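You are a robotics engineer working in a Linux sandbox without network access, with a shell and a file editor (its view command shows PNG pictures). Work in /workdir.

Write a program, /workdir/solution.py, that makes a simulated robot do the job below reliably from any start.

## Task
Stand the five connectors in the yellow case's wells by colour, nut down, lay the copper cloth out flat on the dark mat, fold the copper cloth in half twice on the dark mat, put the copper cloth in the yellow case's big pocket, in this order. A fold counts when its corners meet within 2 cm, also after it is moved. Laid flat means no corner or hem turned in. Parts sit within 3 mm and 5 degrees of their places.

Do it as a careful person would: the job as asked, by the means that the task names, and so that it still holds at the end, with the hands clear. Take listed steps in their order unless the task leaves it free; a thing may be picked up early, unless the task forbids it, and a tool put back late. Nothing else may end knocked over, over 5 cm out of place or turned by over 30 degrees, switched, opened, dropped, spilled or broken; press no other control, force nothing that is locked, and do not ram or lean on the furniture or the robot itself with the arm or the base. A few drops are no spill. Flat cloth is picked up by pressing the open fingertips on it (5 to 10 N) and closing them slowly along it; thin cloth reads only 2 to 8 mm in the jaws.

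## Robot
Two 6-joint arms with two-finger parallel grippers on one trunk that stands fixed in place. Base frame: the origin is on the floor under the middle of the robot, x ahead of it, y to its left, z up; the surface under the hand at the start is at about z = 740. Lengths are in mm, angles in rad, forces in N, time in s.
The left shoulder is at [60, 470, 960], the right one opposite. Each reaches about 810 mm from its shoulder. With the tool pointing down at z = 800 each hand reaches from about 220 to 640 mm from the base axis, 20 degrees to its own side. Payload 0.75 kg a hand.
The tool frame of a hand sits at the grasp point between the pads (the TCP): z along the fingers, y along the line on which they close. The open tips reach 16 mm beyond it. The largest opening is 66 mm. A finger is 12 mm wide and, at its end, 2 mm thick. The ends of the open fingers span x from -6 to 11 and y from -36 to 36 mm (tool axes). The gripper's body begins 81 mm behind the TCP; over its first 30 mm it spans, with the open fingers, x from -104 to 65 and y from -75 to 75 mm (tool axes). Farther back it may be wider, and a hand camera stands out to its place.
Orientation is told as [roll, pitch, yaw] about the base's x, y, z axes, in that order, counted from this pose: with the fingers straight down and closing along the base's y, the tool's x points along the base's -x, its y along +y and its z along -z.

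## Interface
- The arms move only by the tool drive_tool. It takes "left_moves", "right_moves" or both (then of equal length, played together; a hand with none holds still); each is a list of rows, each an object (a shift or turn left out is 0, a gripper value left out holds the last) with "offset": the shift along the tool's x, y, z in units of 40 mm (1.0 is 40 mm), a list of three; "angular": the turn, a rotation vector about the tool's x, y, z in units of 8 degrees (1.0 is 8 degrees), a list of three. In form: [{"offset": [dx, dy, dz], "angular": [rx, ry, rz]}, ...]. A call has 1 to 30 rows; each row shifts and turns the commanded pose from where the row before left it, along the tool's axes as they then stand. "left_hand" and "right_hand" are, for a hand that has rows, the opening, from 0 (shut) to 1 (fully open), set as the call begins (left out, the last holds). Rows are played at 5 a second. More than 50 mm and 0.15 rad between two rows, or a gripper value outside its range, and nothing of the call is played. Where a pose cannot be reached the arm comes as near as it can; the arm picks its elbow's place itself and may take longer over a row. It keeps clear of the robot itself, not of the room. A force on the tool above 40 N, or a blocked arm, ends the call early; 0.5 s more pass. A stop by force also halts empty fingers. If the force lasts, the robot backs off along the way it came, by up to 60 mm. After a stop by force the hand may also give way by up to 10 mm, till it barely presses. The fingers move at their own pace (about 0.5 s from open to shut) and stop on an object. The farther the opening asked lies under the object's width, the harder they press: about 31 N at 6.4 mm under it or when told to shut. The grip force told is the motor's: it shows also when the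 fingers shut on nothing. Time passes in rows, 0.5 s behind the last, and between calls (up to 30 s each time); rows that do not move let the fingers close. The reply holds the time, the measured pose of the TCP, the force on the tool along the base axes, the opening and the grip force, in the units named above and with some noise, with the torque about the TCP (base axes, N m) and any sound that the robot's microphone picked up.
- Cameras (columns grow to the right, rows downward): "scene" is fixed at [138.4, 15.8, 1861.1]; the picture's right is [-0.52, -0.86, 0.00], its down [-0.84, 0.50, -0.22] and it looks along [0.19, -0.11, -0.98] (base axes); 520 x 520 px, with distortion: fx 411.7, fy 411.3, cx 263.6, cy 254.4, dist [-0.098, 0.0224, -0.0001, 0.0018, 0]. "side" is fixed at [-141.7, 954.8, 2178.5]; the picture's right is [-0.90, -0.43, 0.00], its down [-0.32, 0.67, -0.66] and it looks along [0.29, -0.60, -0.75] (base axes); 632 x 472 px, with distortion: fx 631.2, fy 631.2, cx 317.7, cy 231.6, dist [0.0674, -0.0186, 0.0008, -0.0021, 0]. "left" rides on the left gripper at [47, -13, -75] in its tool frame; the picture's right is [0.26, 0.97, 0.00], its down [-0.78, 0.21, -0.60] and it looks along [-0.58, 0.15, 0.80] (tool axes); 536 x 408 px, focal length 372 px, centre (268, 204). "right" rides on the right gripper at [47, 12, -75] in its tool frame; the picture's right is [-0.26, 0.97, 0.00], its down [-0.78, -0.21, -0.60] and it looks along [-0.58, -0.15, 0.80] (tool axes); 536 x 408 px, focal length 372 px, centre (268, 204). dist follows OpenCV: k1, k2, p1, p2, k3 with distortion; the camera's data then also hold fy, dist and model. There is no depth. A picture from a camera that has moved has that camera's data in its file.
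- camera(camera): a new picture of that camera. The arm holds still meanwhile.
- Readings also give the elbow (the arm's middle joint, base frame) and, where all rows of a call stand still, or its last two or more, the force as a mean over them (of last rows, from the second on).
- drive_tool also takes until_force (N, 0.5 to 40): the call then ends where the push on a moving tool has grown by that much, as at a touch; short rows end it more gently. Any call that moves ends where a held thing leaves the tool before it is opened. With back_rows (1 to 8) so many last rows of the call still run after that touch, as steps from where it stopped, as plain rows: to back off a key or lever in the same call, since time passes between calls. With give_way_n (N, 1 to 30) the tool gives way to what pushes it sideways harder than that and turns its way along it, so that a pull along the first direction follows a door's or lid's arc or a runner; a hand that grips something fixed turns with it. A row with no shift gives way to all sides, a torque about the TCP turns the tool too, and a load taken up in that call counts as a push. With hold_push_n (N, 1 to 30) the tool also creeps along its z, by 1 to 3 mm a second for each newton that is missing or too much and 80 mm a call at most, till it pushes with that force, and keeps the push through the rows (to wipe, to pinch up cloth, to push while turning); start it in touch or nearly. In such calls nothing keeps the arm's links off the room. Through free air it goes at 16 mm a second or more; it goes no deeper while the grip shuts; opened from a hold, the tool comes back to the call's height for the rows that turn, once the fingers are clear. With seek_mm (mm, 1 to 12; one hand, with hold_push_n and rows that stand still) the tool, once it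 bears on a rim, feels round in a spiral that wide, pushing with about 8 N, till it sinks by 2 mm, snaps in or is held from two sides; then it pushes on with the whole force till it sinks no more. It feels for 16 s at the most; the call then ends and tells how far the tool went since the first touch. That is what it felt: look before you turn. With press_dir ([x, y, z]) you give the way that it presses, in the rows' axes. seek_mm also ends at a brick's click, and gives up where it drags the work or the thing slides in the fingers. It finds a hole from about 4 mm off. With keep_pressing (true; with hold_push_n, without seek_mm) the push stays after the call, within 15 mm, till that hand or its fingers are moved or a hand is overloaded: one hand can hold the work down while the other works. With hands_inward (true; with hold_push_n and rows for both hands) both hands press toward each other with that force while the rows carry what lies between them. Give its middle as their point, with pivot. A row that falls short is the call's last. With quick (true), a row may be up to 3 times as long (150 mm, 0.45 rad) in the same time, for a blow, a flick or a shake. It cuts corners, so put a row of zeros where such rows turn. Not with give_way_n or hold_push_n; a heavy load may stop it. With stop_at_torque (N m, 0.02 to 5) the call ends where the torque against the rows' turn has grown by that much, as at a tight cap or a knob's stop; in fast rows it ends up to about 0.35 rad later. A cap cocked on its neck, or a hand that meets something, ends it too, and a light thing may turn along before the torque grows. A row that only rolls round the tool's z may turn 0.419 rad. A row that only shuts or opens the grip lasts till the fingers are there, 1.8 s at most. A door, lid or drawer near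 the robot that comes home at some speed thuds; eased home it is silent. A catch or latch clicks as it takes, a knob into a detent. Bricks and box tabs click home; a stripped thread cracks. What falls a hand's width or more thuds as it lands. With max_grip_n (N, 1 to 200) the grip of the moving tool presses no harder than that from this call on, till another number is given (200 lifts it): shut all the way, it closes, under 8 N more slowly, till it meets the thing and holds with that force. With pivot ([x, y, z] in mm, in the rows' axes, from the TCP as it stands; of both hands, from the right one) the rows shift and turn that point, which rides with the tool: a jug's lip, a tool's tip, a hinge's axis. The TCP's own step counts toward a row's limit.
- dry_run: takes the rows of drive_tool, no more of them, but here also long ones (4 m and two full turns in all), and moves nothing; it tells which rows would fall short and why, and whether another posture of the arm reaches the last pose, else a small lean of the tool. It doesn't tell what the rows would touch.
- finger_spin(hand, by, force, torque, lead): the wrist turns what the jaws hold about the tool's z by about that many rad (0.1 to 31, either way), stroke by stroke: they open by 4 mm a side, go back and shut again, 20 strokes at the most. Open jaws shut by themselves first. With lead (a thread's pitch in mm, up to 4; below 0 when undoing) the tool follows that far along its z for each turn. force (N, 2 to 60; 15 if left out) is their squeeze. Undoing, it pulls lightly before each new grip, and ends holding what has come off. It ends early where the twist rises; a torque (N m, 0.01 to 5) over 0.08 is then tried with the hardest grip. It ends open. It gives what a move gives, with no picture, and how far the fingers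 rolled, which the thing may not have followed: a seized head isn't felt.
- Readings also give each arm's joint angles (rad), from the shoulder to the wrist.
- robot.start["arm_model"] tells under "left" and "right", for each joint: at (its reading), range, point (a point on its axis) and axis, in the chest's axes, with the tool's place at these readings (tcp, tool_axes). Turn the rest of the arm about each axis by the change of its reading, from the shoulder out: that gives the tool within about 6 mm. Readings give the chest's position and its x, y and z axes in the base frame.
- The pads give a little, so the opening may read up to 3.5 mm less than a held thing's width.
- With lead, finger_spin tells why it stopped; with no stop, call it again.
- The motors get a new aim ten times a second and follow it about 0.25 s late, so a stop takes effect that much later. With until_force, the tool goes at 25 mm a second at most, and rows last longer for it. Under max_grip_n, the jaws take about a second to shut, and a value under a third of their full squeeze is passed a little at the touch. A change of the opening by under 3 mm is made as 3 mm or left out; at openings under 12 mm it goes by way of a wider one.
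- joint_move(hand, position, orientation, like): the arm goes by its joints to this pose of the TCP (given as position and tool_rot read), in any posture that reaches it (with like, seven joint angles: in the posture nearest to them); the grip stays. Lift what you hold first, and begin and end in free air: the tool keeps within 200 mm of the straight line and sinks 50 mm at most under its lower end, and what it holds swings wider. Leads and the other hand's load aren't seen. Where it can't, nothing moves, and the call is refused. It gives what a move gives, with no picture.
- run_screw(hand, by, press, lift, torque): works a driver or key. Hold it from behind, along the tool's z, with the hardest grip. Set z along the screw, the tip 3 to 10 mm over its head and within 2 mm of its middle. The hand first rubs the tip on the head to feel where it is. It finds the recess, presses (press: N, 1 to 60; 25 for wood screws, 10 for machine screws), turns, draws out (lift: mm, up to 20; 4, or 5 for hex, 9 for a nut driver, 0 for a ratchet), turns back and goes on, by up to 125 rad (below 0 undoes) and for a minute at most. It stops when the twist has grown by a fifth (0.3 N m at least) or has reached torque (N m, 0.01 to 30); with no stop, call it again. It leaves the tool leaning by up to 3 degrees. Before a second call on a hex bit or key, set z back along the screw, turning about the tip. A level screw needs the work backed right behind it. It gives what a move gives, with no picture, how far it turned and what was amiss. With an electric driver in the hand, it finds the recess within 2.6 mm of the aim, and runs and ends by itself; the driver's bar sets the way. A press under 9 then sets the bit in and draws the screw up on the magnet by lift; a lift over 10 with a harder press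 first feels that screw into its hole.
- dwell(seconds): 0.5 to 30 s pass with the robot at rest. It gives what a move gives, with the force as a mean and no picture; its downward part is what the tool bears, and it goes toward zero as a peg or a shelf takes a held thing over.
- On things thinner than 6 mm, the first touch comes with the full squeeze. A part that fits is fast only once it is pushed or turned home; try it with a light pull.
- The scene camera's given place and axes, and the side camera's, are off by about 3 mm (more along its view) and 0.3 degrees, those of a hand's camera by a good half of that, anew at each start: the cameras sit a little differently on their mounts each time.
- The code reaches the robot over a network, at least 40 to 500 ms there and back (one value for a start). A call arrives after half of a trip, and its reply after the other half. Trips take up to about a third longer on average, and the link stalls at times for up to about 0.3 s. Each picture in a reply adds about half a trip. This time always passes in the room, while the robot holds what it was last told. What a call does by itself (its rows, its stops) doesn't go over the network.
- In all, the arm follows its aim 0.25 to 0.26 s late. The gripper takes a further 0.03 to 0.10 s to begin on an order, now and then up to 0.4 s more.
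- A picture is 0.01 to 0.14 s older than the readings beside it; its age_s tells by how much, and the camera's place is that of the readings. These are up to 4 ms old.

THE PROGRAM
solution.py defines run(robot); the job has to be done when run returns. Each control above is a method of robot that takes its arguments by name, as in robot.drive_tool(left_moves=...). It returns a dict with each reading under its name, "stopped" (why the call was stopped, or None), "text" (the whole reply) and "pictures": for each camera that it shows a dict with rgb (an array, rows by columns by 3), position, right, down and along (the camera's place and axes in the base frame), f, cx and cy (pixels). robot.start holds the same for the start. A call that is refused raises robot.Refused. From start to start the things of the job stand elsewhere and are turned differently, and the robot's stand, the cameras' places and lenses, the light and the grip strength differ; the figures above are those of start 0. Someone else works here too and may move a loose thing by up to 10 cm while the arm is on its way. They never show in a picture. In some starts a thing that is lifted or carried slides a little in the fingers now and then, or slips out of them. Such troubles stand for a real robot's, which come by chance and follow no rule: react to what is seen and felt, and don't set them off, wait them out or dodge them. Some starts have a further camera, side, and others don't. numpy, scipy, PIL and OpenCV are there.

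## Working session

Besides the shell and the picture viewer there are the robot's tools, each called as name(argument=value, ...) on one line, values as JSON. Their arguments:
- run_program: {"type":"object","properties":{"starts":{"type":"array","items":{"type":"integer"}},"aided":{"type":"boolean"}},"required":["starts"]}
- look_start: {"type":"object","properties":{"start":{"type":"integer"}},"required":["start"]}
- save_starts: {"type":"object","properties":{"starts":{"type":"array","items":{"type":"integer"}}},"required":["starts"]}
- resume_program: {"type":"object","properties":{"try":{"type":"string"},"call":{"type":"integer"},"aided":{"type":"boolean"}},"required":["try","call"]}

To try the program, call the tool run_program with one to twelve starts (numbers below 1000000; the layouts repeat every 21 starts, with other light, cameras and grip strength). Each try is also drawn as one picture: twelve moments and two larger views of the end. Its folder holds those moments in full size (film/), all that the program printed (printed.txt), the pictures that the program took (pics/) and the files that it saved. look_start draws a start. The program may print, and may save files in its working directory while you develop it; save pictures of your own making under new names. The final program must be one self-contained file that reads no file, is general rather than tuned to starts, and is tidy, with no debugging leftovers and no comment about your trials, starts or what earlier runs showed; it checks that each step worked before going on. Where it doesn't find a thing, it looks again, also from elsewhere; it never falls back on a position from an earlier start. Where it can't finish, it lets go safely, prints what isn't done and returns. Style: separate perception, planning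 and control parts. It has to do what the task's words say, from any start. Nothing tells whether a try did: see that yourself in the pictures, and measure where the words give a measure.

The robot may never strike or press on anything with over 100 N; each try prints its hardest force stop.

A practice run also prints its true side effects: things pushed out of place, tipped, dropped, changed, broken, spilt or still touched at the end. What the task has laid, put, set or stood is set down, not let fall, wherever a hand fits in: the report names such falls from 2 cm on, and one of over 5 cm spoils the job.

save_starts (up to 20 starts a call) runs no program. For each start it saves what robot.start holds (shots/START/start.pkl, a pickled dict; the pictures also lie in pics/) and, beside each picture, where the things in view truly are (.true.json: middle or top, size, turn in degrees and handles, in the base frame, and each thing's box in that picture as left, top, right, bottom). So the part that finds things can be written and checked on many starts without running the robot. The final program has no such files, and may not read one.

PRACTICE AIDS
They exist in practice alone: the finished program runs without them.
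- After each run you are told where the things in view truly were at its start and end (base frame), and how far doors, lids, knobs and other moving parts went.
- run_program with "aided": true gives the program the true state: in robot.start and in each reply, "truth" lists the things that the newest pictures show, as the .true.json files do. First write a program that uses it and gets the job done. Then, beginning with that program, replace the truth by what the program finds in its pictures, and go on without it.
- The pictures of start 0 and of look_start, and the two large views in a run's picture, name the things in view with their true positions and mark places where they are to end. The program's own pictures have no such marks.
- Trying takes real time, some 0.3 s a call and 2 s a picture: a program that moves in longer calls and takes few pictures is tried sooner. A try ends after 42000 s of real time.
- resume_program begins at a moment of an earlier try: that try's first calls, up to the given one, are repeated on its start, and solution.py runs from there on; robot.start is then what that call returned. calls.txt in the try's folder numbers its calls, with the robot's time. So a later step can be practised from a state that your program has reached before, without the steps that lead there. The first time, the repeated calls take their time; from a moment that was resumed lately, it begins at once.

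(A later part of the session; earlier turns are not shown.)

```bash
cd /workdir; sed -n 318,350p src/80_cloth.py; echo ------; diff old/src_062/80_cloth.py src/80_cloth.py | head -250
```

```text
        self.take({"right": tip})
        corner = self.lay_triangle()
        neighbours = [tip for tip in self.shape().tips()
                      if -55 < norm(tip.xy - corner.xy) - CLOTH_SIDE < 35 and tip.xy[0] < corner.xy[0] - 120]
        if not neighbours:
            raise Setback("no second corner shows")
        self.take({"left": neighbours[0]})
        self.lay_by_edge()

    def draw_out(self, start, x):
        """Hangs the cloth from the left hand and draws it out to the left: a corner ends up as its tail."""
        hold, leftward = self.held["left"], way(np.pi / 2)
        yaw_as_it_lay, hold.face = hold.yaw + hold.turn(leftward), OTHER_FACE
        if abs(yaw_as_it_lay) < abs(hold.yaw + hold.turn(leftward)):
            hold.face = SAME_FACE

        def station(xy, height, share=1.0):
            return self.station({"left": xy}, height, {"left": share * hold.turn(leftward)})

        self.carry([self.lift_off(["left"]), station(start, 250, 0.4), station((x + 20, 180), 475, 0.8),
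                    station((x, -75), 470)], pace=30, rest=4)
        self.carry([station((x, y), height) for y, height in ((-55, 390), (95, 250), (300, 60), (385, 30))], pace=24)

    def lay_triangle(self):
        """Lifts the roll by both ends and lays it so that its loose corners point to the robot.

        The right hand keeps its corner. Gives where that lies.
        """
        half = norm(self.tips("left") - self.tips("right")) / 2 - 2
        middle = np.array([545, self.job.mat[1] / 2 + 50])
        ends = {hand: Tip(middle, (0, SIDE[hand])).inside(-half - self.held[hand].depth) for hand in HANDS}

        def over(shift, height, tilt=0.0):
------
39a40,41
>     """A pinch in which the outer finger lies still under the cloth and the inner one comes down on it."""
> 
116c118,119
<         """Brings the open hands to these poses from above."""
---
>         """Brings the open hands to these poses from above, with an idle hand out of the way."""
>         self.job.park(*(hand for hand in HANDS if hand not in poses and hand not in self.held))
273a277,278
>     # A tip that is bent under is pressed from outside, so that it turns out: depth inside the corner, height.
>     UNHOOK = [(6, 22), (9, 16), (18, 8), (26, -1)]
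276c281
<         """Takes the cloth by its middle, wherever it is, and lays it in a heap on the left of the mat."""
---
>         """Takes the cloth by its upper layer, wherever it is, and lays it down anew on the left of the mat."""
278c283,284
<         hand = min(HANDS, key=lambda hand: norm(spot - self.arms[hand].shoulder[:2]))
---
>         on_mat = support_z(spot, self.job.mat, self.job.case) <= MAT_Z
>         hand = "left" if on_mat and norm(spot - self.arms["left"].shoulder[:2]) < 710 else "right"
282,285c288,301
<         heap = np.array([380.0, 30.0 + 90 * (hand == "left")])
<         self.carry([self.lift_off([hand]), self.station({hand: spot}, 340, {hand: 0.0}),
<                     self.station({hand: heap + (0, 60)}, 340, {hand: 0.0})], pace=25)
<         self.release(self.station({hand: heap}, 45, {hand: 0.0}), 40)
---
>         if hand == "left":
>             self.draw_out(spot, self.roll_line())
>             self.put_down("left")
>         else:
>             heap = np.array([380.0, 30.0])
>             self.carry([self.lift_off([hand]), self.station({hand: spot}, 340, {hand: 0.0}),
>                         self.station({hand: heap + (0, 60)}, 340, {hand: 0.0})], pace=25)
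>             self.release(self.station({hand: heap}, 45, {hand: 0.0}), 40)
> 
>     def roll_line(self):
>         return max(340, self.job.mat[0] - 108)
> 
>     def put_down(self, hand):
>         self.release({hand: raised(self.rig.pose(hand), MAT_Z + self.LAY_HEIGHT - self.tips(hand)[2])})
289,290c305
<         tip = best_tip(self.arms["left"], shape)
<         x = max(340, self.job.mat[0] - 108)
---
>         tip, x = best_tip(self.arms["left"], shape), self.roll_line()
302c317
<             self.release({"left": raised(self.rig.pose("left"), MAT_Z + self.LAY_HEIGHT - self.tips("left")[2])})
---
>             self.put_down("left")
369,373c384,389
<     def find_dents(self, shape):
<         """Finds where the open cloth is turned in. Seen from over the cloth, a corner that is only raised looks whole."""
<         corners = frame_tips(shape.frame())
<         self.dents = [dent for dent in shape.dents(MOST_DENT) if all(norm(dent.xy - tip.xy) > 45 for tip in corners)]
<         near_right, far_right, far_left, near_left = corners
---
>     def look_at_corners(self, shape):
>         """The open cloth's corners, anticlockwise from the near right; their flaw is how blunt they look.
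> 
>         Seen from over the cloth, a corner that is only raised looks whole.
>         """
>         corners = near_right, far_right, far_left, near_left = frame_tips(shape.frame())
376,379c392,393
<                 depth = bluntness(view, tips[hand], MAT_Z + 2)
<                 if depth > MOST_BLUNT:
<                     self.dents.append(Tip(tips[hand].inside(depth + 4).xy, tips[hand].outward, flaw=depth + 4))
<         return self.dents
---
>                 tips[hand].flaw = bluntness(view, tips[hand], MAT_Z + 2)
>         return corners
382,416c396,422
<         """One hand holds the cloth down, while the other one flattens what is turned in or up on its side."""
<         for hand, other in (HANDS, HANDS[::-1]):
<             dents = [dent for dent in self.dents if SIDE[hand] * (dent.xy[1] - shape.middle[1]) > 0]
<             if dents:
<                 self.pin_down(other, shape.middle + (0, 100 * SIDE[other]))
<             for dent in dents:
<                 self.brush(hand, dent)
< 
<     def pin_down(self, hand, xy):
<         """Presses the cloth to the mat there with one hand, while the other one makes room."""
<         other = HANDS[1 - HANDS.index(hand)]
<         pin = self.arms[hand].reaching(xy, self.floor(hand), self.arms[hand].bearing(xy))
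<         aside = (xy[0] - 60, xy[1] + 260 * SIDE[other])
<         waiting = self.arms[other].reaching(aside, self.floor(other) + 70, self.arms[other].bearing(aside))
<         lifted = {hand: self.lift_off([hand], 45 * (self.tips(hand)[2] < 850))[hand] for hand in HANDS}
<         self.move([lifted, {hand: raised(pin, 50), other: waiting}], pace=40, gaps=dict.fromkeys(HANDS, 8))
<         self.rig.descend({hand: pin}, [25, 10, 0])
<         self.rig.still([hand], 4, hold_push_n=8, keep_pressing=True)
< 
<     def brush(self, hand, dent):
<         """Passes outward just above the cloth, which turns a flap back, and presses the flap down."""
<         arm = self.arms[hand]
<         yaw = arm.bearing(dent.xy) + wrap(heading(dent.outward) - arm.bearing(dent.xy), np.pi / 2)
< 
<         def over(run, height):
<             return {hand: arm.reaching(dent.xy + run * dent.outward, self.floor(hand) + height, yaw)}
< 
<         runs = np.linspace(-dent.flaw - 24, dent.flaw - 5, 4)
<         self.move([over(runs[0] - 14, 45)], pace=35)
<         self.rig.descend(over(runs[0] - 7, 0), [25, 12])
<         for run in runs:
<             self.rig.settle(over(run, 4))
<         self.rig.settle(over(runs[-1], -1))
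<         self.rig.still([hand], 4, hold_push_n=3)
<         self.move([self.lift_off([hand], 45)], pace=25)
---
>         """Strokes each corner outward while the other hand holds the opposite one, which draws out pleats too."""
>         near_right, far_right, far_left, near_left = self.look_at_corners(shape)
>         diagonals = [{"left": far_left, "right": near_right}, {"left": near_left, "right": far_right}]
>         for tips in sorted(diagonals, key=lambda tips: -norm(tips["left"].xy - tips["right"].xy)):
>             ends = in_reach({hand: pinch_pose(self.arms[hand], tip, self.floor(hand), 0) for hand, tip in tips.items()})
> 
>             def at(hand, depth, height):
>                 return ends[hand] + np.r_[-depth * tips[hand].outward, height, 0, 0, 0]
> 
>             depths = {hand: max(48, 2 * tip.flaw + 24) for hand, tip in tips.items()}
>             self.move([{hand: at(hand, depths[hand], 40) for hand in HANDS}], pace=40, gaps=dict.fromkeys(HANDS, 8))
>             for hand, other in (HANDS, HANDS[::-1]):
>                 self.rig.descend({other: at(other, depths[other], 0)}, [15, 0])
>                 self.rig.still([other], 5, hold_push_n=10, keep_pressing=True)
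>                 ways_in = [self.UNHOOK] * int(tips[hand].flaw > HOOKED) + [[(depths[hand], 15), (depths[hand], 0)]]
>                 for way_in in ways_in:
>                     self.stroke(hand, [at(hand, *step) for step in way_in], at(hand, -10, 0))
>                 self.move([self.lift_off([other], 30)], pace=30)
> 
>     def stroke(self, hand, way_in, finish):
>         """Comes down on the cloth by these poses and slides over it to the finish."""
>         self.move([{hand: raised(way_in[0], 15)}], pace=30)
>         for p in way_in:
>             self.rig.settle({hand: p})
>         self.rig.still([hand], 3, hold_push_n=2)
>         self.rig.slide(hand, way_in[-1], finish, 2)
>         self.move([self.lift_off([hand], 30)], pace=30)
432c438
<     FOLD_TILT, FOLD_RUN = 0.62, 10.0
---
>     FOLD_TILT, FOLD_RUN = 0.62, 6.5
532d537
<         room = (pocket_entry(self.job.case).xy - fold.xy) @ fold.outward
535c540
<             if self.take_fold(fold, run, self.FOLD_TILT if room > 160 else 0.62):
---
>             if self.take_fold(fold, run, self.FOLD_TILT):
548a554,560
>     def look_at_strip(self, shape):
>         """Gives how far apart the corners lie after the first fold."""
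>         near_right, _, _, near_left = frame_tips(shape.frame())
>         corners = {"left": near_left, "right": near_right}
>         views = self.look_along({hand: Tip(tip.xy, -tip.outward) for hand, tip in corners.items()}, 45)
>         return max(Stack(views[hand], tip, MAT_Z).spread for hand, tip in corners.items())
> 
550c562
<         """Draws the packet's upper half out over the corners of the lower one."""
---
>         """Draws the packet's upper half along its fold toward the robot, over the corners of the lower one."""
558c570
<         shift = unit(stack.offset) * np.clip(norm(stack.offset), 7, 30)
---
>         shift = (np.clip(stack.offset[0] + 2, -30, -7), 0)
```

```bash
cd /workdir; cat old/src_062/90_packing.py | sed -n 1,65p; cat src/50_control.py src/60_survey.py
```

```text
class Packing:
    """Looks at the cloth and takes the step that its state calls for, till it lies folded in the pocket."""

    MOST_STEPS = 45
    FOLD_SLACK = 13.0
    # How far apart the corners may look: to need no more care, and to pass.
    NEAT, MOST_SPREAD = 11.0, 16.5

    def __init__(self, job):
        self.job, self.spreading, self.folding = job, Spreading(job), Folding(job)
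        self.history = []

    def last(self, *steps):
        return bool(self.history) and self.history[-1] in steps

    def twice(self, step):
        return self.history[-2:] == [step] * 2

    def next_step(self, shape):
        """What to do with cloth of that shape; None if it is packed."""
        spreading, folding, half = self.spreading, self.folding, CLOTH_SIDE / 2
        if self.last(folding.stow) and beyond_pocket(shape, self.job.case) < 6:
            return None if folding.look_at_stack(shape) < self.MOST_SPREAD else spreading.fetch
        if self.last(folding.stow) and measures(shape, half, half, self.FOLD_SLACK + 15):
            return folding.stow
        if self.last(folding.quarter) and measures(shape, half, half, 40):
            return folding.square_up
        if self.last(folding.square_up, folding.draw_top) and measures(shape, half, half, 40):
            spread, square = folding.look_at_stack(shape), measures(shape, half, half, self.FOLD_SLACK)
            if spread > self.NEAT and not self.twice(folding.draw_top):
                return folding.draw_top
            if spread < self.MOST_SPREAD and square:
                return folding.stow
        if self.last(folding.halve, folding.quarter) and measures(shape, half, CLOTH_SIDE, self.FOLD_SLACK):
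            return folding.quarter
        if is_square(shape) and lies_ready(shape, self.job.mat):
            if not spreading.find_dents(shape):
                return folding.halve
            if not self.last(spreading.smooth):
                return spreading.smooth
        if shape.share > 0.68:
            return spreading.lay_again
        folded = self.last(folding.halve, folding.quarter, folding.square_up, folding.draw_top, folding.stow)
        stuck = folded or self.twice(spreading.open_out) or not best_tip(self.job.rig.arms["left"], shape)
        return spreading.fetch if stuck else spreading.open_out

    def run(self):
        """Gives whether the folded cloth lies in the pocket."""
        for _ in range(self.MOST_STEPS):
            shape = self.spreading.shape()
            try:
                step = self.next_step(shape)
                if step is None:
                    return True
                self.history.append(step)
                step(shape)
            except Setback:
                self.spreading.let_go()
        return False


def do_job(job):
    """Gives what is not done."""


# ======================================================================================
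# Control: the robot's calls, in true poses
# ======================================================================================

OUT_OF_REACH = "out of reach"


class Rig:
    """Moves the hands and takes pictures, with the arms' errors taken out."""

    MAX_ROWS = 30

    def __init__(self, robot):
        self.robot = robot
        self.readings = {key: value for key, value in robot.start.items() if key != "pictures"}
        chest = np.array(self.readings["chest position"])
        self.arms = {hand: Arm(self.readings["arm_model"][hand], chest) for hand in HANDS}
        self.aims = {hand: self.read_frame(hand) for hand in HANDS}
        self.fixed_cameras = [camera for camera in ("scene", "side") if camera in robot.start.get("pictures", {})]
        self.tones = {}
        self.scene_twist = np.zeros(6)

    def call(self, control, **arguments):
        try:
            reply = getattr(self.robot, control)(**arguments)
        except self.robot.Refused as refusal:
            raise Setback(f"a call was refused: {refusal}") from refusal
        self.readings.update({key: value for key, value in reply.items() if key != "pictures"})
        return reply

    def joints(self, hand):
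        return np.array(self.readings[hand + "_joint angles"])[Arm.JOINTS]

    def read_frame(self, hand):
        rotation = Rotation.from_euler("xyz", self.readings[hand + "_tool_rot"]).as_matrix()
        return frame(rotation @ FINGERS_DOWN, self.readings[hand + "_position"])

    def tool(self, hand):
        return self.arms[hand].correction(self.joints(hand)) @ self.read_frame(hand)

    def pose(self, hand):
        tool = self.tool(hand)
        return pose_of(tool, self.arms[hand].bearing(tool[:3, 3]) - self.joints(hand)[5] * self.arms[hand].roll_sign)

    def lag(self, hand):
        """The twist from where the hand was told to be to where it is."""
        return twist_of(np.linalg.inv(self.aims[hand]) @ self.read_frame(hand))

    def gap(self, hand):
        return self.readings[hand + "_finger_gap"]

    def look(self, camera):
        view = View(self.call("camera", camera=camera)["pictures"][camera], self.tones.get(camera))
        if camera in HANDS:
            view.joints, view.tool, view.gap = self.joints(camera), self.tool(camera), self.gap(camera)
            view.frame = self.arms[camera].true_camera(view.joints, view.read_frame)
        elif camera == "scene":
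            view.frame = view.read_frame @ twist(self.scene_twist)
        return view

    def rows(self, hand, poses, start, longest=1.0):
        """Rows that lead from the read frame start through the true poses."""
        arm, q, rows = self.arms[hand], self.joints(hand), []
        for p in poses:
            solved = arm.joints_for(p, 0.0)
            q = q if solved is None else solved
            goal = np.linalg.inv(arm.correction(q)) @ frame_of(p)
            step = np.linalg.inv(start) @ goal
            shift, rotvec = step[:3, 3], rotvec_of(step[:3, :3])
            shift = shift * min(1.0, longest * 49 / max(norm(shift), 1e-9))
            rotvec = rotvec * min(1.0, longest * 0.148 / max(norm(rotvec), 1e-9))
            rows.append(np.r_[rotvec, shift])
            start = start @ twist(rows[-1])
        return rows

    @staticmethod
    def moves(rows):
        return {hand + "_moves": [{"offset": (s[3:] / 40).tolist(), "angular": (s[:3] / (8 * DEG)).tolist()}
                                  for s in steps] for hand, steps in rows.items()}

    def drive(self, rows, gaps=None, **options):
        """Plays rows (hand: list of twists in the tool's axes). Gives why it stopped, or None."""
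        count = len(next(iter(rows.values())))
        for first in range(0, count, self.MAX_ROWS):
            part = {hand: steps[first:first + self.MAX_ROWS] for hand, steps in rows.items()}
            arguments = self.moves(part)
            if first == 0:
                arguments.update({hand + "_hand": float(gap / FULL_GAP) for hand, gap in (gaps or {}).items()})
            reply = self.call("drive_tool", **arguments, **options)
            stopped = reply["stopped"] or (OUT_OF_REACH if OUT_OF_REACH in reply["text"] else None)
            for hand, steps in part.items():
                for step in steps:
                    self.aims[hand] = self.aims[hand] @ twist(step)
                if stopped or norm(self.lag(hand)[3:]) > 45:
                    self.aims[hand] = self.read_frame(hand)
                elif "hold_push_n" in options:
                    self.aims[hand] = self.aims[hand] @ frame(np.eye(3), self.lag(hand)[5] * UP)
            if stopped:
                return stopped
        return None

    def glide(self, paths, pace=35.0, gaps=None, rest=0, heed=0.2, **options):
        """Leads the hands through their poses (hand: list of poses), pace mm a row.

        heed: the share of the joints' present lag that the way makes up for.
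        """
        paths = {hand: [self.pose(hand), *path] for hand, path in paths.items()}
        legs = {hand: list(zip(path, path[1:])) for hand, path in paths.items()}
        poses = {hand: [] for hand in paths}
        for leg in zip(*legs.values()):
            count = max(max(norm(b[:3] - a[:3]) / pace, norm(b[3:] - a[3:]) / min(0.125, pace / 150))
                        for a, b in leg)
            count = max(1, int(np.ceil(count - 0.2)))
            for hand, (a, b) in zip(paths, leg):
                poses[hand] += [a + (b - a) * (k + 1) / count for k in range(count)]
        for hand in paths:
            self.aims[hand] = self.aims[hand] @ twist(heed * self.lag(hand))
        rows = {hand: self.rows(hand, poses[hand], self.aims[hand]) + [np.zeros(6)] * rest
                for hand in paths}
        return self.drive(rows, gaps, **options)

    def settle(self, goals, **options):
        """A short step to the goals (hand: pose) that makes up for the joints' present lag."""
        stopped = self.glide({hand: [goal] for hand, goal in goals.items()}, pace=5, heed=0.75, **options)
        if stopped and stopped != OUT_OF_REACH:
            raise Setback("the way is blocked")

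    def descend(self, goals, heights, offset=raised, **options):
        """Comes down on the goals step by step. The joints keep turning one way, so their lag is steady."""
        for height in heights:
            self.settle({hand: offset(goal, height) for hand, goal in goals.items()}, **options)

    def slide(self, hand, start, finish, push):
        """Moves the pressing hand from one pose to the other, and makes up for what friction holds back."""
        for _ in range(3):
            frames = [frame_of(p) for p in np.linspace(start, finish, int(norm(finish[:2] - start[:2]) / 10) + 2)]
            self.drive({hand: steps_through(frames)}, hold_push_n=push)
            start = np.r_[self.pose(hand)[:2], finish[2:]]
            if norm(finish[:2] - start[:2]) < 3:
                break

    def still(self, hands, count, gaps=None, **options):
        return self.drive({hand: [np.zeros(6)] * count for hand in hands}, gaps, **options)


# ======================================================================================
# The job
# ======================================================================================

PARK = {"left": pose((170, 690), 1020, 0.6), "right": pose((170, -690), 1020, -0.6)}
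OUTLOOK = {"left": pose((260, 220), 1120, -0.4), "right": pose((260, -300), 1120, 0.2)}

# Places from which the hands look at the landmarks: offset, height, yaw, lean (degrees).
SURVEY_VIEWS = {
    "right": [("case", (-170, 0), 1030, 0, (0, 0)), ("case", (-120, 0), 880, 0, (0, 0)),
              ("case", (-100, 60), 900, -55, (0, 0)), ("case", (-60, -20), 960, 10, (-22, 0)),
              ("case", (-110, -70), 900, 65, (0, 0)), ("mat", (-130, -200), 1000, 45, (0, 0)),
              ("mat", (-110, -60), 900, 130, (10, 15)), ("mat", (-60, -70), 940, 55, (12, 16)),
              ("mat", (60, -120), 890, -40, (20, 15))],
    "left": [("mat", (-160, 140), 1030, -40, (0, 0)), ("mat", (-100, 200), 900, 0, (0, 0)),
             ("mat", (60, 170), 870, 5, (22, -12)), ("mat", (-60, 50), 950, -80, (10, -20)),
             ("mat", (-120, -30), 890, -90, (12, -30)), ("mat", (-110, 130), 890, -140, (0, 0)),
             ("mat", (-130, 150), 880, 100, (0, 0))],
}


class Job:
    """What all steps share: the robot, where the mat and the case are, and how the hands hold the cloth."""

    def __init__(self, robot):
        self.rig = Rig(robot)
        self.mat = self.case = None
        self.touch = np.array([2.0, 2.0])
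        self.held = {}

    def park(self, *hands):
        """Takes the hands up and out of the fixed cameras' way."""
        rig = self.rig
        paths = {}
        for hand in hands:
            now = rig.pose(hand)
            if norm(now[:3] - PARK[hand][:3]) > 40:
                clear = now if now[2] > 900 else rig.arms[hand].reaching(now[:2], 890, now[3], now[4:])
                paths[hand] = [clear, PARK[hand]]
        if paths and rig.glide(paths, pace=45):
            for hand in [*paths] * 2:
                rig.glide({hand: [PARK[hand]]}, pace=30)

    def overviews(self, free=HANDS):
        """Pictures of the bench from one place after another, with the free hands out of the way."""
        self.park(*free)
        for camera in self.rig.fixed_cameras:
            yield self.rig.look(camera)
        for hand in free:
            self.rig.glide({hand: [OUTLOOK[hand]]}, pace=45, rest=1)
            view = self.rig.look(hand)
            self.park(hand)
            yield view

    def first_seen(self, find, what, free=HANDS):
        for view in self.overviews(free):
            found = find(view)
            if found is not None:
                return found
        raise Setback(f"the {what} is not to be seen")

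    def find_landmarks(self):
        """Finds the mat and the case again, in case they have been moved."""
        scene = next(self.overviews())
        for name, place in (("mat", find_mat(scene)), ("case", find_case(scene))):
            if place is not None and norm(place[:2] - getattr(self, name)[:2]) > 4:
                setattr(self, name, place)

    def learn_tone(self, camera, view):
        """Takes a camera's colour cast from its first good view of the mat."""
        tone = None if camera in self.rig.tones else view.tone_on(self.mat)
        if tone:
            self.rig.tones[camera] = tone
            view.set_tone(tone)

    def survey(self):
        """Finds the mat and the case, and measures each arm's errors against them."""
        rig = self.rig
        self.mat = self.first_seen(find_mat, "mat")
        scene = rig.look("scene")
        self.learn_tone("scene", scene)
        self.case = self.first_seen(find_case, "case")
        survey = Survey(rig.arms, self.mat, self.case)
        survey.add("scene", scene, 0.9 * DEG)
        for hand in HANDS:
            doubt = 9 * DEG
            for landmark, offset, z, yaw, lean in SURVEY_VIEWS[hand]:
                goal = pose(getattr(survey, landmark)[:2] + offset, z, yaw * DEG, np.array(lean) * DEG)
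                if rig.arms[hand].joints_for(goal) is None:
                    continue
                rig.glide({hand: [goal]}, pace=45, rest=1)
                view = rig.look(hand)
                self.learn_tone(hand, view)
                if survey.add(hand, view, doubt):
                    survey.solve()
                    doubt = 2.7 * DEG
            self.park(hand)
        self.mat, self.case, rig.scene_twist = survey.mat, survey.case, survey.scene_twist
```

```bash
cd /workdir; cat src/70_seating.py src/30_connectors.py
```

```text
class Seating:
    """Stands the connectors in their wells with the right hand."""

    HAND = "right"
    HOVER_Z = 872.0
    MOST_STEPS = 22
    # Places to look from: offset in the case's frame, yaw (degrees).
    LOOKOUTS = [((-215, 50), 0), ((-200, -130), 0), ((-110, -190), -20), ((-170, -30), -60),
                ((-170, -30), 60), ((-230, 110), 50), ((-210, -220), -40), ((-20, -170), 20),
                ((-90, 20), 0), ((-150, 170), 20), ((-160, 260), 70), ((-20, 190), 30),
                ((20, -40), 0), ((-130, -290), -60), ((-190, 170), 120), ((-190, -140), -120)]
    # The lean with which a lying connector is taken; turned upright, it leaves the hand leaning the other way.
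    RIGHTING_LEAN = 47 * DEG

    def __init__(self, job):
        self.job, self.rig, self.arm = job, job.rig, job.rig.arms[self.HAND]
        self.loose = {}
        self.seated = set()
        self.held = None

    def well(self, connector):
        return placed(self.job.case, WELLS[connector.name])

    def posts(self, but):
        """What stands in the way, as rows of [x, y, top, radius]."""
        walls = Outline.box(CASE_HALF, CASE_RIM_Z, 70, 0, 0).at(self.job.case).points
        step = at_height(placed(self.job.case, np.linspace(SQUARE[0], SQUARE[3], 50) * POCKET_HALF + POCKET_MIDDLE), RING_Z)
        posts = [[*point, 1.0] for point in np.vstack([walls, step])]
        for name, other in CONNECTORS.items():
            if other is not but and name in self.seated:
                posts += other.posts(frame(np.eye(3), at_height(self.well(other), WELL_FLOOR_Z)))
            elif other is not but and name in self.loose:
                posts += other.posts(self.loose[name][0])
        return np.array(posts)

    def glide(self, *poses, **options):
        if self.rig.glide({self.HAND: poses}, **options) not in (None, OUT_OF_REACH):
            raise Setback("the hand was stopped on its way")

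    def go_over(self, goal, **options):
        """Takes the empty hand to a pose above everything on the table, rising first."""
        now = self.rig.pose(self.HAND)
        self.glide(raised(now, max(0, min(goal[2], 900) - now[2])), goal, rest=1, **options)

    def note(self, view):
        """Takes from a picture where the connectors are that are not yet known to be seated."""
        for name in sorted(set(CONNECTORS) - self.seated):
            connector = CONNECTORS[name]
            if connector.in_well(view, self.well(connector)) is not None:
                self.seated.add(name)
                self.loose.pop(name, None)
                continue
            found = connector.find(view, self.job.mat, self.job.case)
            if found and found[1] > self.loose.get(name, (None, 0))[1]:
                self.loose[name] = found

    def look_round(self):
        """Looks from one place after another till all connectors are found."""
        self.loose = {}
        for offset, yaw in self.LOOKOUTS:
            self.go_over(self.arm.reaching(placed(self.job.case, offset), 970, yaw * DEG), pace=45, gaps={self.HAND: FULL_GAP})
            self.note(self.rig.look(self.HAND))
            if sum(share > 0.65 for _, share in self.loose.values()) + len(self.seated) == len(CONNECTORS):
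                break

    def spot(self, connector):
        """Looks again at a loose connector. Gives its frame."""
        found = connector.find(self.rig.look(self.HAND), self.job.mat, self.job.case)
        if not found or connector.upright(found[0]) != connector.upright(self.loose[connector.name][0]):
            raise Setback(f"the {connector.name} connector is not where it was")
        self.loose[connector.name] = found
        return found[0]

    def pick_up(self, connector, gap, plan):
        """Grips a loose connector in the pose that plan gives for its frame."""
        rig, hand = self.rig, self.HAND
        where = self.loose[connector.name][0]
        for _ in range(4):
            grip = plan(where)
            if grip is None:
                raise Setback(f"the {connector.name} connector is out of reach")
            self.go_over(backed(grip, self.HOVER_Z - grip[2]), pace=40, gaps={hand: FULL_GAP})
            before, where = where, self.spot(connector)
            if norm(connector.middle(where) - connector.middle(before)) < 6:
                break
        grip[:2] += (connector.middle(where) - connector.middle(before))[:2]
        clear = max(post[2] for post in connector.posts(where)) + TIP + 12 - grip[2]
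        self.glide(backed(grip, clear + 10), pace=12, gaps={hand: gap}, heed=0.5)
        rig.descend({hand: grip}, [clear], backed)
        before, where = where, self.spot(connector)
        if norm(connector.middle(where) - connector.middle(before)) > 6:
            raise Setback(f"the {connector.name} connector has been moved")
        grip[:2] += (connector.middle(where) - connector.middle(before))[:2]
        rig.descend({hand: grip}, np.linspace(clear, 0, 5)[1:], backed)
        rig.still([hand], 4, gaps={hand: 0}, max_grip_n=200)
        if connector.upright(where):
            where = frame(turn(grip[3] * UP), where[:3, 3])
        self.held = np.linalg.inv(rig.tool(hand)) @ where
        self.held[1, 3] -= connector.middle(self.held)[1]
        del self.loose[connector.name]
        self.check_hold(connector)

    def check_hold(self, connector):
        if self.rig.gap(self.HAND) < connector.radius:
            self.held = None
            raise Setback(f"the {connector.name} connector is not in the fingers")

    def lowest(self, connector, p):
        """The height of the held connector's lowest point when the hand has that pose."""
        where = frame_of(p) @ self.held
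        return min(moved(where, [0 * UP, connector.length * UP])[:, 2]) - connector.radius * norm(where[:2, 2])

    def carry(self, connector, goal):
        """Carries the connector, as low as it safely can, to over the goal."""
        rig, hand = self.rig, self.HAND
        now = rig.pose(hand)
        via, height = low_path(now[:2], goal[:2], self.posts(connector))
        if not connector.upright(rig.tool(hand) @ self.held):
            height = self.posts(connector)[:, 2].max() + 25
        start, end = (raised(p, height - self.lowest(connector, p)) for p in (now, goal))
        self.glide(raised(start, 6), pace=12)
        if rig.pose(hand)[2] < start[2] - 5:
            rig.settle({hand: raised(start, 6)})
        between = (start + end) / 2
        self.glide(np.r_[via, between[2:]], end, pace=20, rest=1)
        self.check_hold(connector)

    def let_go(self, gap):
        """Opens and draws the fingers back."""
        self.rig.still([self.HAND], 3, gaps={self.HAND: gap})
        self.held = None
        now = self.rig.pose(self.HAND)
        self.glide(backed(now, 55), raised(backed(now, 55), max(0, self.HOVER_Z - backed(now, 55)[2])), pace=25, rest=1)

    def set_down(self, connector, upright):
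        """Puts the held connector on a free spot of the mat; if lying, across the arm's line, as it is best taken again."""
        spot = at_height(placed(self.job.mat, (-35, -80)), MAT_Z)
        bearing = self.arm.bearing(spot)
        where = frame(np.eye(3), spot) if upright else connector.lying(spot, 0.0)
        poses = [p for p in holding_poses(self.arm, self.held, where, connector.side_height) if abs(p[3] - bearing) < 2.3]

        def dislike(p):
            nutward = -(frame_of(p) @ self.held)[:2, 2]
            return 0.2 * abs(p[3] - bearing) - min(self.arm.slack(p), 70) / 20 - 2 * nutward @ way(bearing - 1.2)

        goal = roomiest(self.arm, poses, 0.0, self.posts(connector), dislike)
        if goal is None:
            raise Setback("there is no place to set the connector down")
        self.carry(connector, goal)
        self.glide(raised(goal, 28), pace=12)
        self.rig.descend({self.HAND: goal}, [18, 9, 3, -2])
        self.loose[connector.name] = (self.rig.tool(self.HAND) @ self.held, 0.5)
        self.let_go(2 * connector.radius + 24)

    def stand_up(self, connector):
        """Stands a lying connector up, after laying it where the leaning hand has room."""
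        gap, posts = 2 * connector.radius + 14, self.posts(connector)

        def leaning(where):
            return lying_grip(self.arm, connector, where, gap, posts, [self.RIGHTING_LEAN])

        def steep(where):
            return lying_grip(self.arm, connector, where, gap, posts, np.arange(-0.3, 0.31, 0.1))

        where = self.loose[connector.name][0]
        middle = connector.middle(where)
        roomy = norm(posts[:, :2] - middle[:2]).min() > 125 and leaning(where) is not None
        self.pick_up(connector, gap, leaning if roomy else steep)
        self.set_down(connector, roomy)

    def over_well(self, connector, yaw):
        """The hand's pose, at that yaw, that has the nut upright at the mouth of the well."""
        poses = holding_poses(self.arm, self.held, frame(np.eye(3), at_height(self.well(connector), RING_Z)))
        return min(poses, key=lambda p: abs(p[3] - yaw))

    def aim(self, connector):
        """Looks at the held connector and at the wells."""
        self.check_hold(connector)
        view = self.rig.look(self.HAND)
        self.held = connector.held(view, self.held)
        case = case_near(view, self.job.case)
        if case is None:
            raise Setback("the wells are not where they were")
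        self.job.case = case

    def depth(self):
        return RING_Z - (self.rig.tool(self.HAND) @ self.held)[2, 3]

    def line_up(self, connector, yaw):
        """Brings the nut to just above the well's mouth. Gives the pose at the mouth."""
        rig, hand = self.rig, self.HAND
        for _ in range(3):
            rig.descend({hand: self.over_well(connector, yaw)}, [h for h in (50, 36, 26, 18) if h < 3 - self.depth()][-3:])
            self.aim(connector)
            mouth = self.over_well(connector, yaw)
            rig.descend({hand: mouth}, [12, 7, 3])
            if norm(rig.pose(hand)[:2] - mouth[:2]) < 1.5:
                break
            self.glide(raised(mouth, 30), pace=15, heed=0.0)
        return mouth

    def press_home(self):
        """Pushes down lightly till the nut sinks no more; at the rim it feels for the hole. Gives whether it is home."""
        depth, sought = self.depth(), False
        for _ in range(8):
            self.rig.still([self.HAND], 5, hold_push_n=5)
            before, depth = depth, self.depth()
            if depth - before < 1:
                if depth > 8 or sought:
                    break
                sought = True
                self.rig.still([self.HAND], 3, hold_push_n=6, seek_mm=4)
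        return depth > 18

    def put_in(self, connector):
        """Carries the connector to its well, lowers it to the floor and lets go."""
        rig, hand, gap = self.rig, self.HAND, 2 * connector.radius + 14
        now, posts = rig.pose(hand), self.posts(connector)
        seats = holding_poses(self.arm, self.held, frame(np.eye(3), at_height(self.well(connector), WELL_FLOOR_Z)))
        bearing = self.arm.bearing(self.well(connector))
        seat = roomiest(self.arm, [p for p in seats if abs(p[3] - bearing) < 1.8], gap, posts, lambda p: 2 * abs(p[3] - now[3]))
        if seat is None:
            raise Setback("the wells are out of reach")
        self.carry(connector, seat)
        for _ in range(3):
            mouth = self.line_up(connector, seat[3])
            rig.descend({hand: mouth}, [-3])
            if self.press_home():
                self.check_hold(connector)
                return self.let_go(gap)
            self.glide(raised(mouth, 42), pace=12)
        raise Setback(f"the {connector.name} connector does not go into its well")

    def seat(self, connector):
        gap, posts = 2 * connector.radius + 18, self.posts(connector)
        self.pick_up(connector, gap, lambda where: standing_grip(self.arm, connector, where[:3, 3], gap, posts))
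        self.put_in(connector)
        self.rig.still([self.HAND], 1, gaps={self.HAND: FULL_GAP})
        if connector.in_well(self.rig.look(self.HAND), self.well(connector)) is None:
            raise Setback(f"the {connector.name} connector is not to be seen in its well")
        self.seated.add(connector.name)

    def recover(self, connector):
        """Sets down what the hand still holds, and looks where everything is."""
        try:
            if self.held is not None:
                self.check_hold(connector)
                self.set_down(connector, connector.upright(self.rig.tool(self.HAND) @ self.held))
        except Setback:
            pass
        self.let_go(min(FULL_GAP, self.rig.gap(self.HAND) + 12))
        self.job.find_landmarks()
        self.look_round()

    def run(self):
        """Gives the names of the connectors that could not be seated."""
        failures = dict.fromkeys(CONNECTORS, 0)
        self.look_round()
        for _ in range(self.MOST_STEPS):
            waiting = [name for name in CONNECTORS if name in self.loose and failures[name] < 6]
            if not waiting:
                break
            connector = CONNECTORS[min(waiting, key=failures.get)]
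            try:
                (self.seat if connector.upright(self.loose[connector.name][0]) else self.stand_up)(connector)
            except Setback:
                failures[connector.name] += 1
                self.recover(connector)
        return sorted(set(CONNECTORS) - self.seated)


# ======================================================================================
# Perception: the connectors
# ======================================================================================

ANY = none_of()
NUT = [(0, 10), (18, 10)]


class Connector:
    """A connector's shape, in a frame with its origin under the nut and z along it.

    body and cap are stacks of circles (height, radius): the coloured part and the metal end.
    """

    # How far a fit may turn and shift it, in its own axes. Lying, its x points up.
    STANDING = np.array([1e-4, 1e-4, 1e-4, 10, 10, 1e-2])
    SEATED = np.array([0.01, 0.01, 1e-4, 0.7, 0.7, 10])
    HELD = np.array([1e-4, 1e-4, 1e-4, 0.1, 1.0, 1.0])
    SLIPPED = np.array([0.008, 0.015, 1e-4, 1.0, 1.0, 3])
    LYING = np.array([0.3, 0.06, 1e-4, 1.0, 10, 10])

    def __init__(self, name, body, cap, grip_height, side_height):
        self.name, self.label = name, COLOUR[name]
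        self.body, self.cap = np.array(body, float), cap
        self.grip_height, self.side_height = grip_height, side_height
        self.length = max(height for height, _ in body + cap)
        self.radius = self.body[:, 1].max()

    @staticmethod
    def upright(where):
        return where[2, 2] > 0.9

    def middle(self, where):
        return moved(where, self.side_height * UP)

    def lying(self, spot, angle):
        """Its frame when it lies with its middle over that spot of the floor."""
        axis = at_height(way(angle), 0.0)
        return frame(np.c_[UP, np.cross(axis, UP), axis], spot + self.radius * UP - self.side_height * axis)

    def posts(self, where):
        """The room it takes, as rows of [x, y, top, radius]."""
        if self.upright(where):
            return [[*moved(where, self.length * UP), self.radius]]
        return [[*moved(where, height * UP) + self.radius * UP, self.radius] for height in np.linspace(8, self.length - 8, 4)]

    @staticmethod
    def silhouette(view, where, circles, count):
        """Points round a stack as the camera sees it, their ways outward and along, and its hull."""
        ring = way(np.arange(40) * np.pi / 20).T
        points = np.vstack([at_height(ring * radius, height) for height, radius in circles])
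        pixels = view.project(moved(where, points)).astype(np.float32)
        hull = cv2.convexHull(pixels, returnPoints=False)[:, 0]
        closed = np.r_[hull, hull[0]]
        steps = np.diff(pixels[closed], axis=0)
        run = np.r_[0, np.cumsum(norm(steps))]
        stations = (np.arange(count) + 0.5) / count * run[-1]
        rim = np.stack([np.interp(stations, run, points[closed, k]) for k in range(3)], 1)
        normals = -left_of(unit(steps[np.searchsorted(run, stations) - 1]))
        to_own = view.frame[:3, :2].T @ where[:3, :3]
        return rim, normals @ to_own, left_of(normals) @ to_own, pixels[hull]

    def outline(self, view, where):
        """The edges that show in this view, in the connector's own frame."""
        if self.label == WHITE:
            stacks = [(self.body, 60, any_of(WHITE, SLATE), ANY)]
        else:
            stacks = [(self.body, 60, any_of(self.label), none_of(self.label))]
        stacks += [(self.cap, 40, none_of(self.label), ANY)] if self.cap else []
        stacks += [] if self.upright(where) else [(NUT, 40, none_of(self.label), none_of(self.label))]
        stacks.sort(key=lambda stack: norm(moved(where, np.mean(stack[0], 0)[0] * UP) - view.eye))
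        parts, nearer = [], []
        for circles, count, inside, outside in stacks:
            *edges, hull = self.silhouette(view, where, circles, count)
            pixels = view.project(moved(where, edges[0]))
            free = [all(cv2.pointPolygonTest(other, tuple(p), True) < -2 for other in nearer) for p in pixels]
            parts.append(Outline(*edges, inside, outside)[np.array(free)])
            nearer.append(hull)
        return sum(parts[1:], parts[0])

    def fit(self, view, where, spread, reaches=(5, 3)):
        """Fits the connector's frame to the picture. Gives it and the share of edges that agree."""
        pivot = frame(np.eye(3), self.side_height * UP)
        outline = self.outline(view, where)

        def place(x):
            return where @ pivot @ twist(x) @ np.linalg.inv(pivot)

        fit = fit_outline(view, lambda x: (outline.moved(place(x)), view.frame), np.zeros(6),
                          spread, reaches)
        if not fit or not self.filled(view, place(fit[0])):
            return where, 0.0
        where = place(fit[0])
        return where, self.outline(view, where).moved(where).agreeing(view).mean()

    def filled(self, view, where):
        """Whether the inside of its body's picture shows its colour."""
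        rim = self.silhouette(view, where, self.body, 24)[0]
        inner = rim.mean(0) + np.linspace(0.2, 0.85, 5)[:, None, None] * (rim - rim.mean(0))
        pixels = view.project(moved(where, inner))
        own = view.shows(pixels, any_of(self.label)).mean()
        fitting = view.shows(pixels, any_of(self.label, WHITE, SLATE, DARK)).mean()
        return own > (0.07 if self.cap else 0.35) and fitting > 0.75

    def held(self, view, expected):
        """Its frame in the tool's: the expected one, unless the picture shows that it has slipped."""
        before = view.tool @ expected
        kept, kept_share = self.fit(view, before, self.HELD)
        slides = np.arange(-12, 6.1, 0.5)[:, None] * UP
        best, best_share = before, 0.0
        for tilt in np.arange(-15, 16, 3) * DEG:
            pivot = frame(np.eye(3), (self.grip_height - 8) * UP)
            where = before @ pivot @ twist(np.r_[0, tilt, 0, 0, 0, 0]) @ np.linalg.inv(pivot)
            shares = self.outline(view, where).moved(where).shares(view, slides, 0.6)
            shares = shares - 0.004 * norm(slides) - 0.5 * abs(tilt)
            if shares.max() > best_share:
                best, best_share = frame(np.eye(3), slides[shares.argmax()]) @ where, shares.max()
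        where, share = self.fit(view, best, self.SLIPPED)
        if share < max(0.6, kept_share + 0.2):
            where = kept if kept_share > 0.5 else before
        return np.linalg.inv(view.tool) @ where

    def patches(self, view, case):
        """Pixels in the middle of patches of this colour and about this width, those off the case first."""
        closing = np.ones((7, 7) if self.label == WHITE else (3, 3))
        mask = cv2.morphologyEx((view.labels == self.label).astype(np.uint8), cv2.MORPH_CLOSE, closing)
        depth = cv2.distanceTransform(np.pad(mask, 1), cv2.DIST_L2, 5)[1:-1, 1:-1]
        rows, columns = np.nonzero((depth == ndimage.maximum_filter(depth, 15)) & (depth > 1.3))
        pixels = np.c_[columns, rows]
        places = view.on_plane(pixels, CASE_RIM_Z)
        widths = depth[rows, columns] * ((places - view.eye) @ view.frame[:3, 2]) / view.focal[0]
        least = 0.55 if self.label == WHITE else 0.12
        fitting = (widths > least * self.radius) & (widths < 1.8 * self.radius) & BENCH.holds(places)
        on_case, kept = (np.abs(unplaced(case, places)) < CASE_HALF).all(1), []
        for k in sorted(np.flatnonzero(fitting), key=lambda k: (on_case[k] and self.label == ORANGE, -widths[k])):
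            if all(norm(places[k] - places[other]) > 15 for other in kept):
                kept.append(k)
        return pixels[kept[:8]]

    def guesses(self, view, pixel, mat, case):
        """Frames in which it could stand or lie behind that pixel, each with its search's reach."""
        height = self.body[:, 0].mean() if self.label == GREEN else self.side_height
        for level in (TABLE_Z, RING_Z):
            for above in (height, self.radius):
                xy = view.on_plane(pixel, level + above)[:2]
                floor = support_z(xy, mat, case)
                if abs(floor - level) > 10 or norm(unplaced(case, xy) - (-110, 0)) > 420:
                    continue
                if above == height:
                    yield frame(np.eye(3), at_height(xy, floor)), 21
                    continue
                for angle in np.arange(0, 360, 12) * DEG:
                    yield self.lying(at_height(xy, floor), angle), 6 if self.cap else 12

    def find(self, view, mat, case):
        """Its frame, standing or lying about, and the share of its edges that show; or None."""
        found = []
        for pixel in self.patches(view, case):
            tried = {True: [], False: []}
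            for where, reach in self.guesses(view, pixel, mat, case):
                shift, share = self.outline(view, where).moved(where).best_shift(view, reach, 1.5)
                tried[self.upright(where)].append((share, frame(np.eye(3), shift) @ where))
            for upright, guesses in tried.items():
                for share, where in sorted(guesses, key=lambda guess: -guess[0])[:3]:
                    if share > 0.35:
                        found.append(self.fit(view, where, self.STANDING if upright else self.LYING))
        well = at_height(placed(case, WELLS[self.name]), RING_Z)
        found = [fit for fit in found if not (self.upright(fit[0]) and norm(fit[0][:3, 3] - well) < 30)]
        best = max(found, key=lambda fit: fit[1], default=(None, 0))
        return best if best[1] > 0.55 else None

    def in_well(self, view, well):
        """Its frame if it stands on the floor of the well at that place, else None."""
        where, share = self.fit(view, frame(np.eye(3), at_height(well, WELL_FLOOR_Z)), self.SEATED, (6, 4, 3))
        return where if share > 0.38 and abs(where[2, 3] - WELL_FLOOR_Z) < 4 else None


SLEEVE, PLUG_END = [(27.2, 10), (46, 10), (47, 9)], [(47, 8), (56.5, 8)]
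CONNECTORS = {c.name: c for c in (
    Connector("white", [(30, 16), (56.6, 16)], [], 50, 44),
    Connector("blue", SLEEVE, PLUG_END, 48, 37),
    Connector("orange", SLEEVE, PLUG_END, 48, 37),
    Connector("red", SLEEVE, PLUG_END, 48, 37),
    Connector("green", [(18.7, 8.5), (40, 8.4), (76, 6), (79, 5.2), (80, 4)], [], 48, 35))}
```

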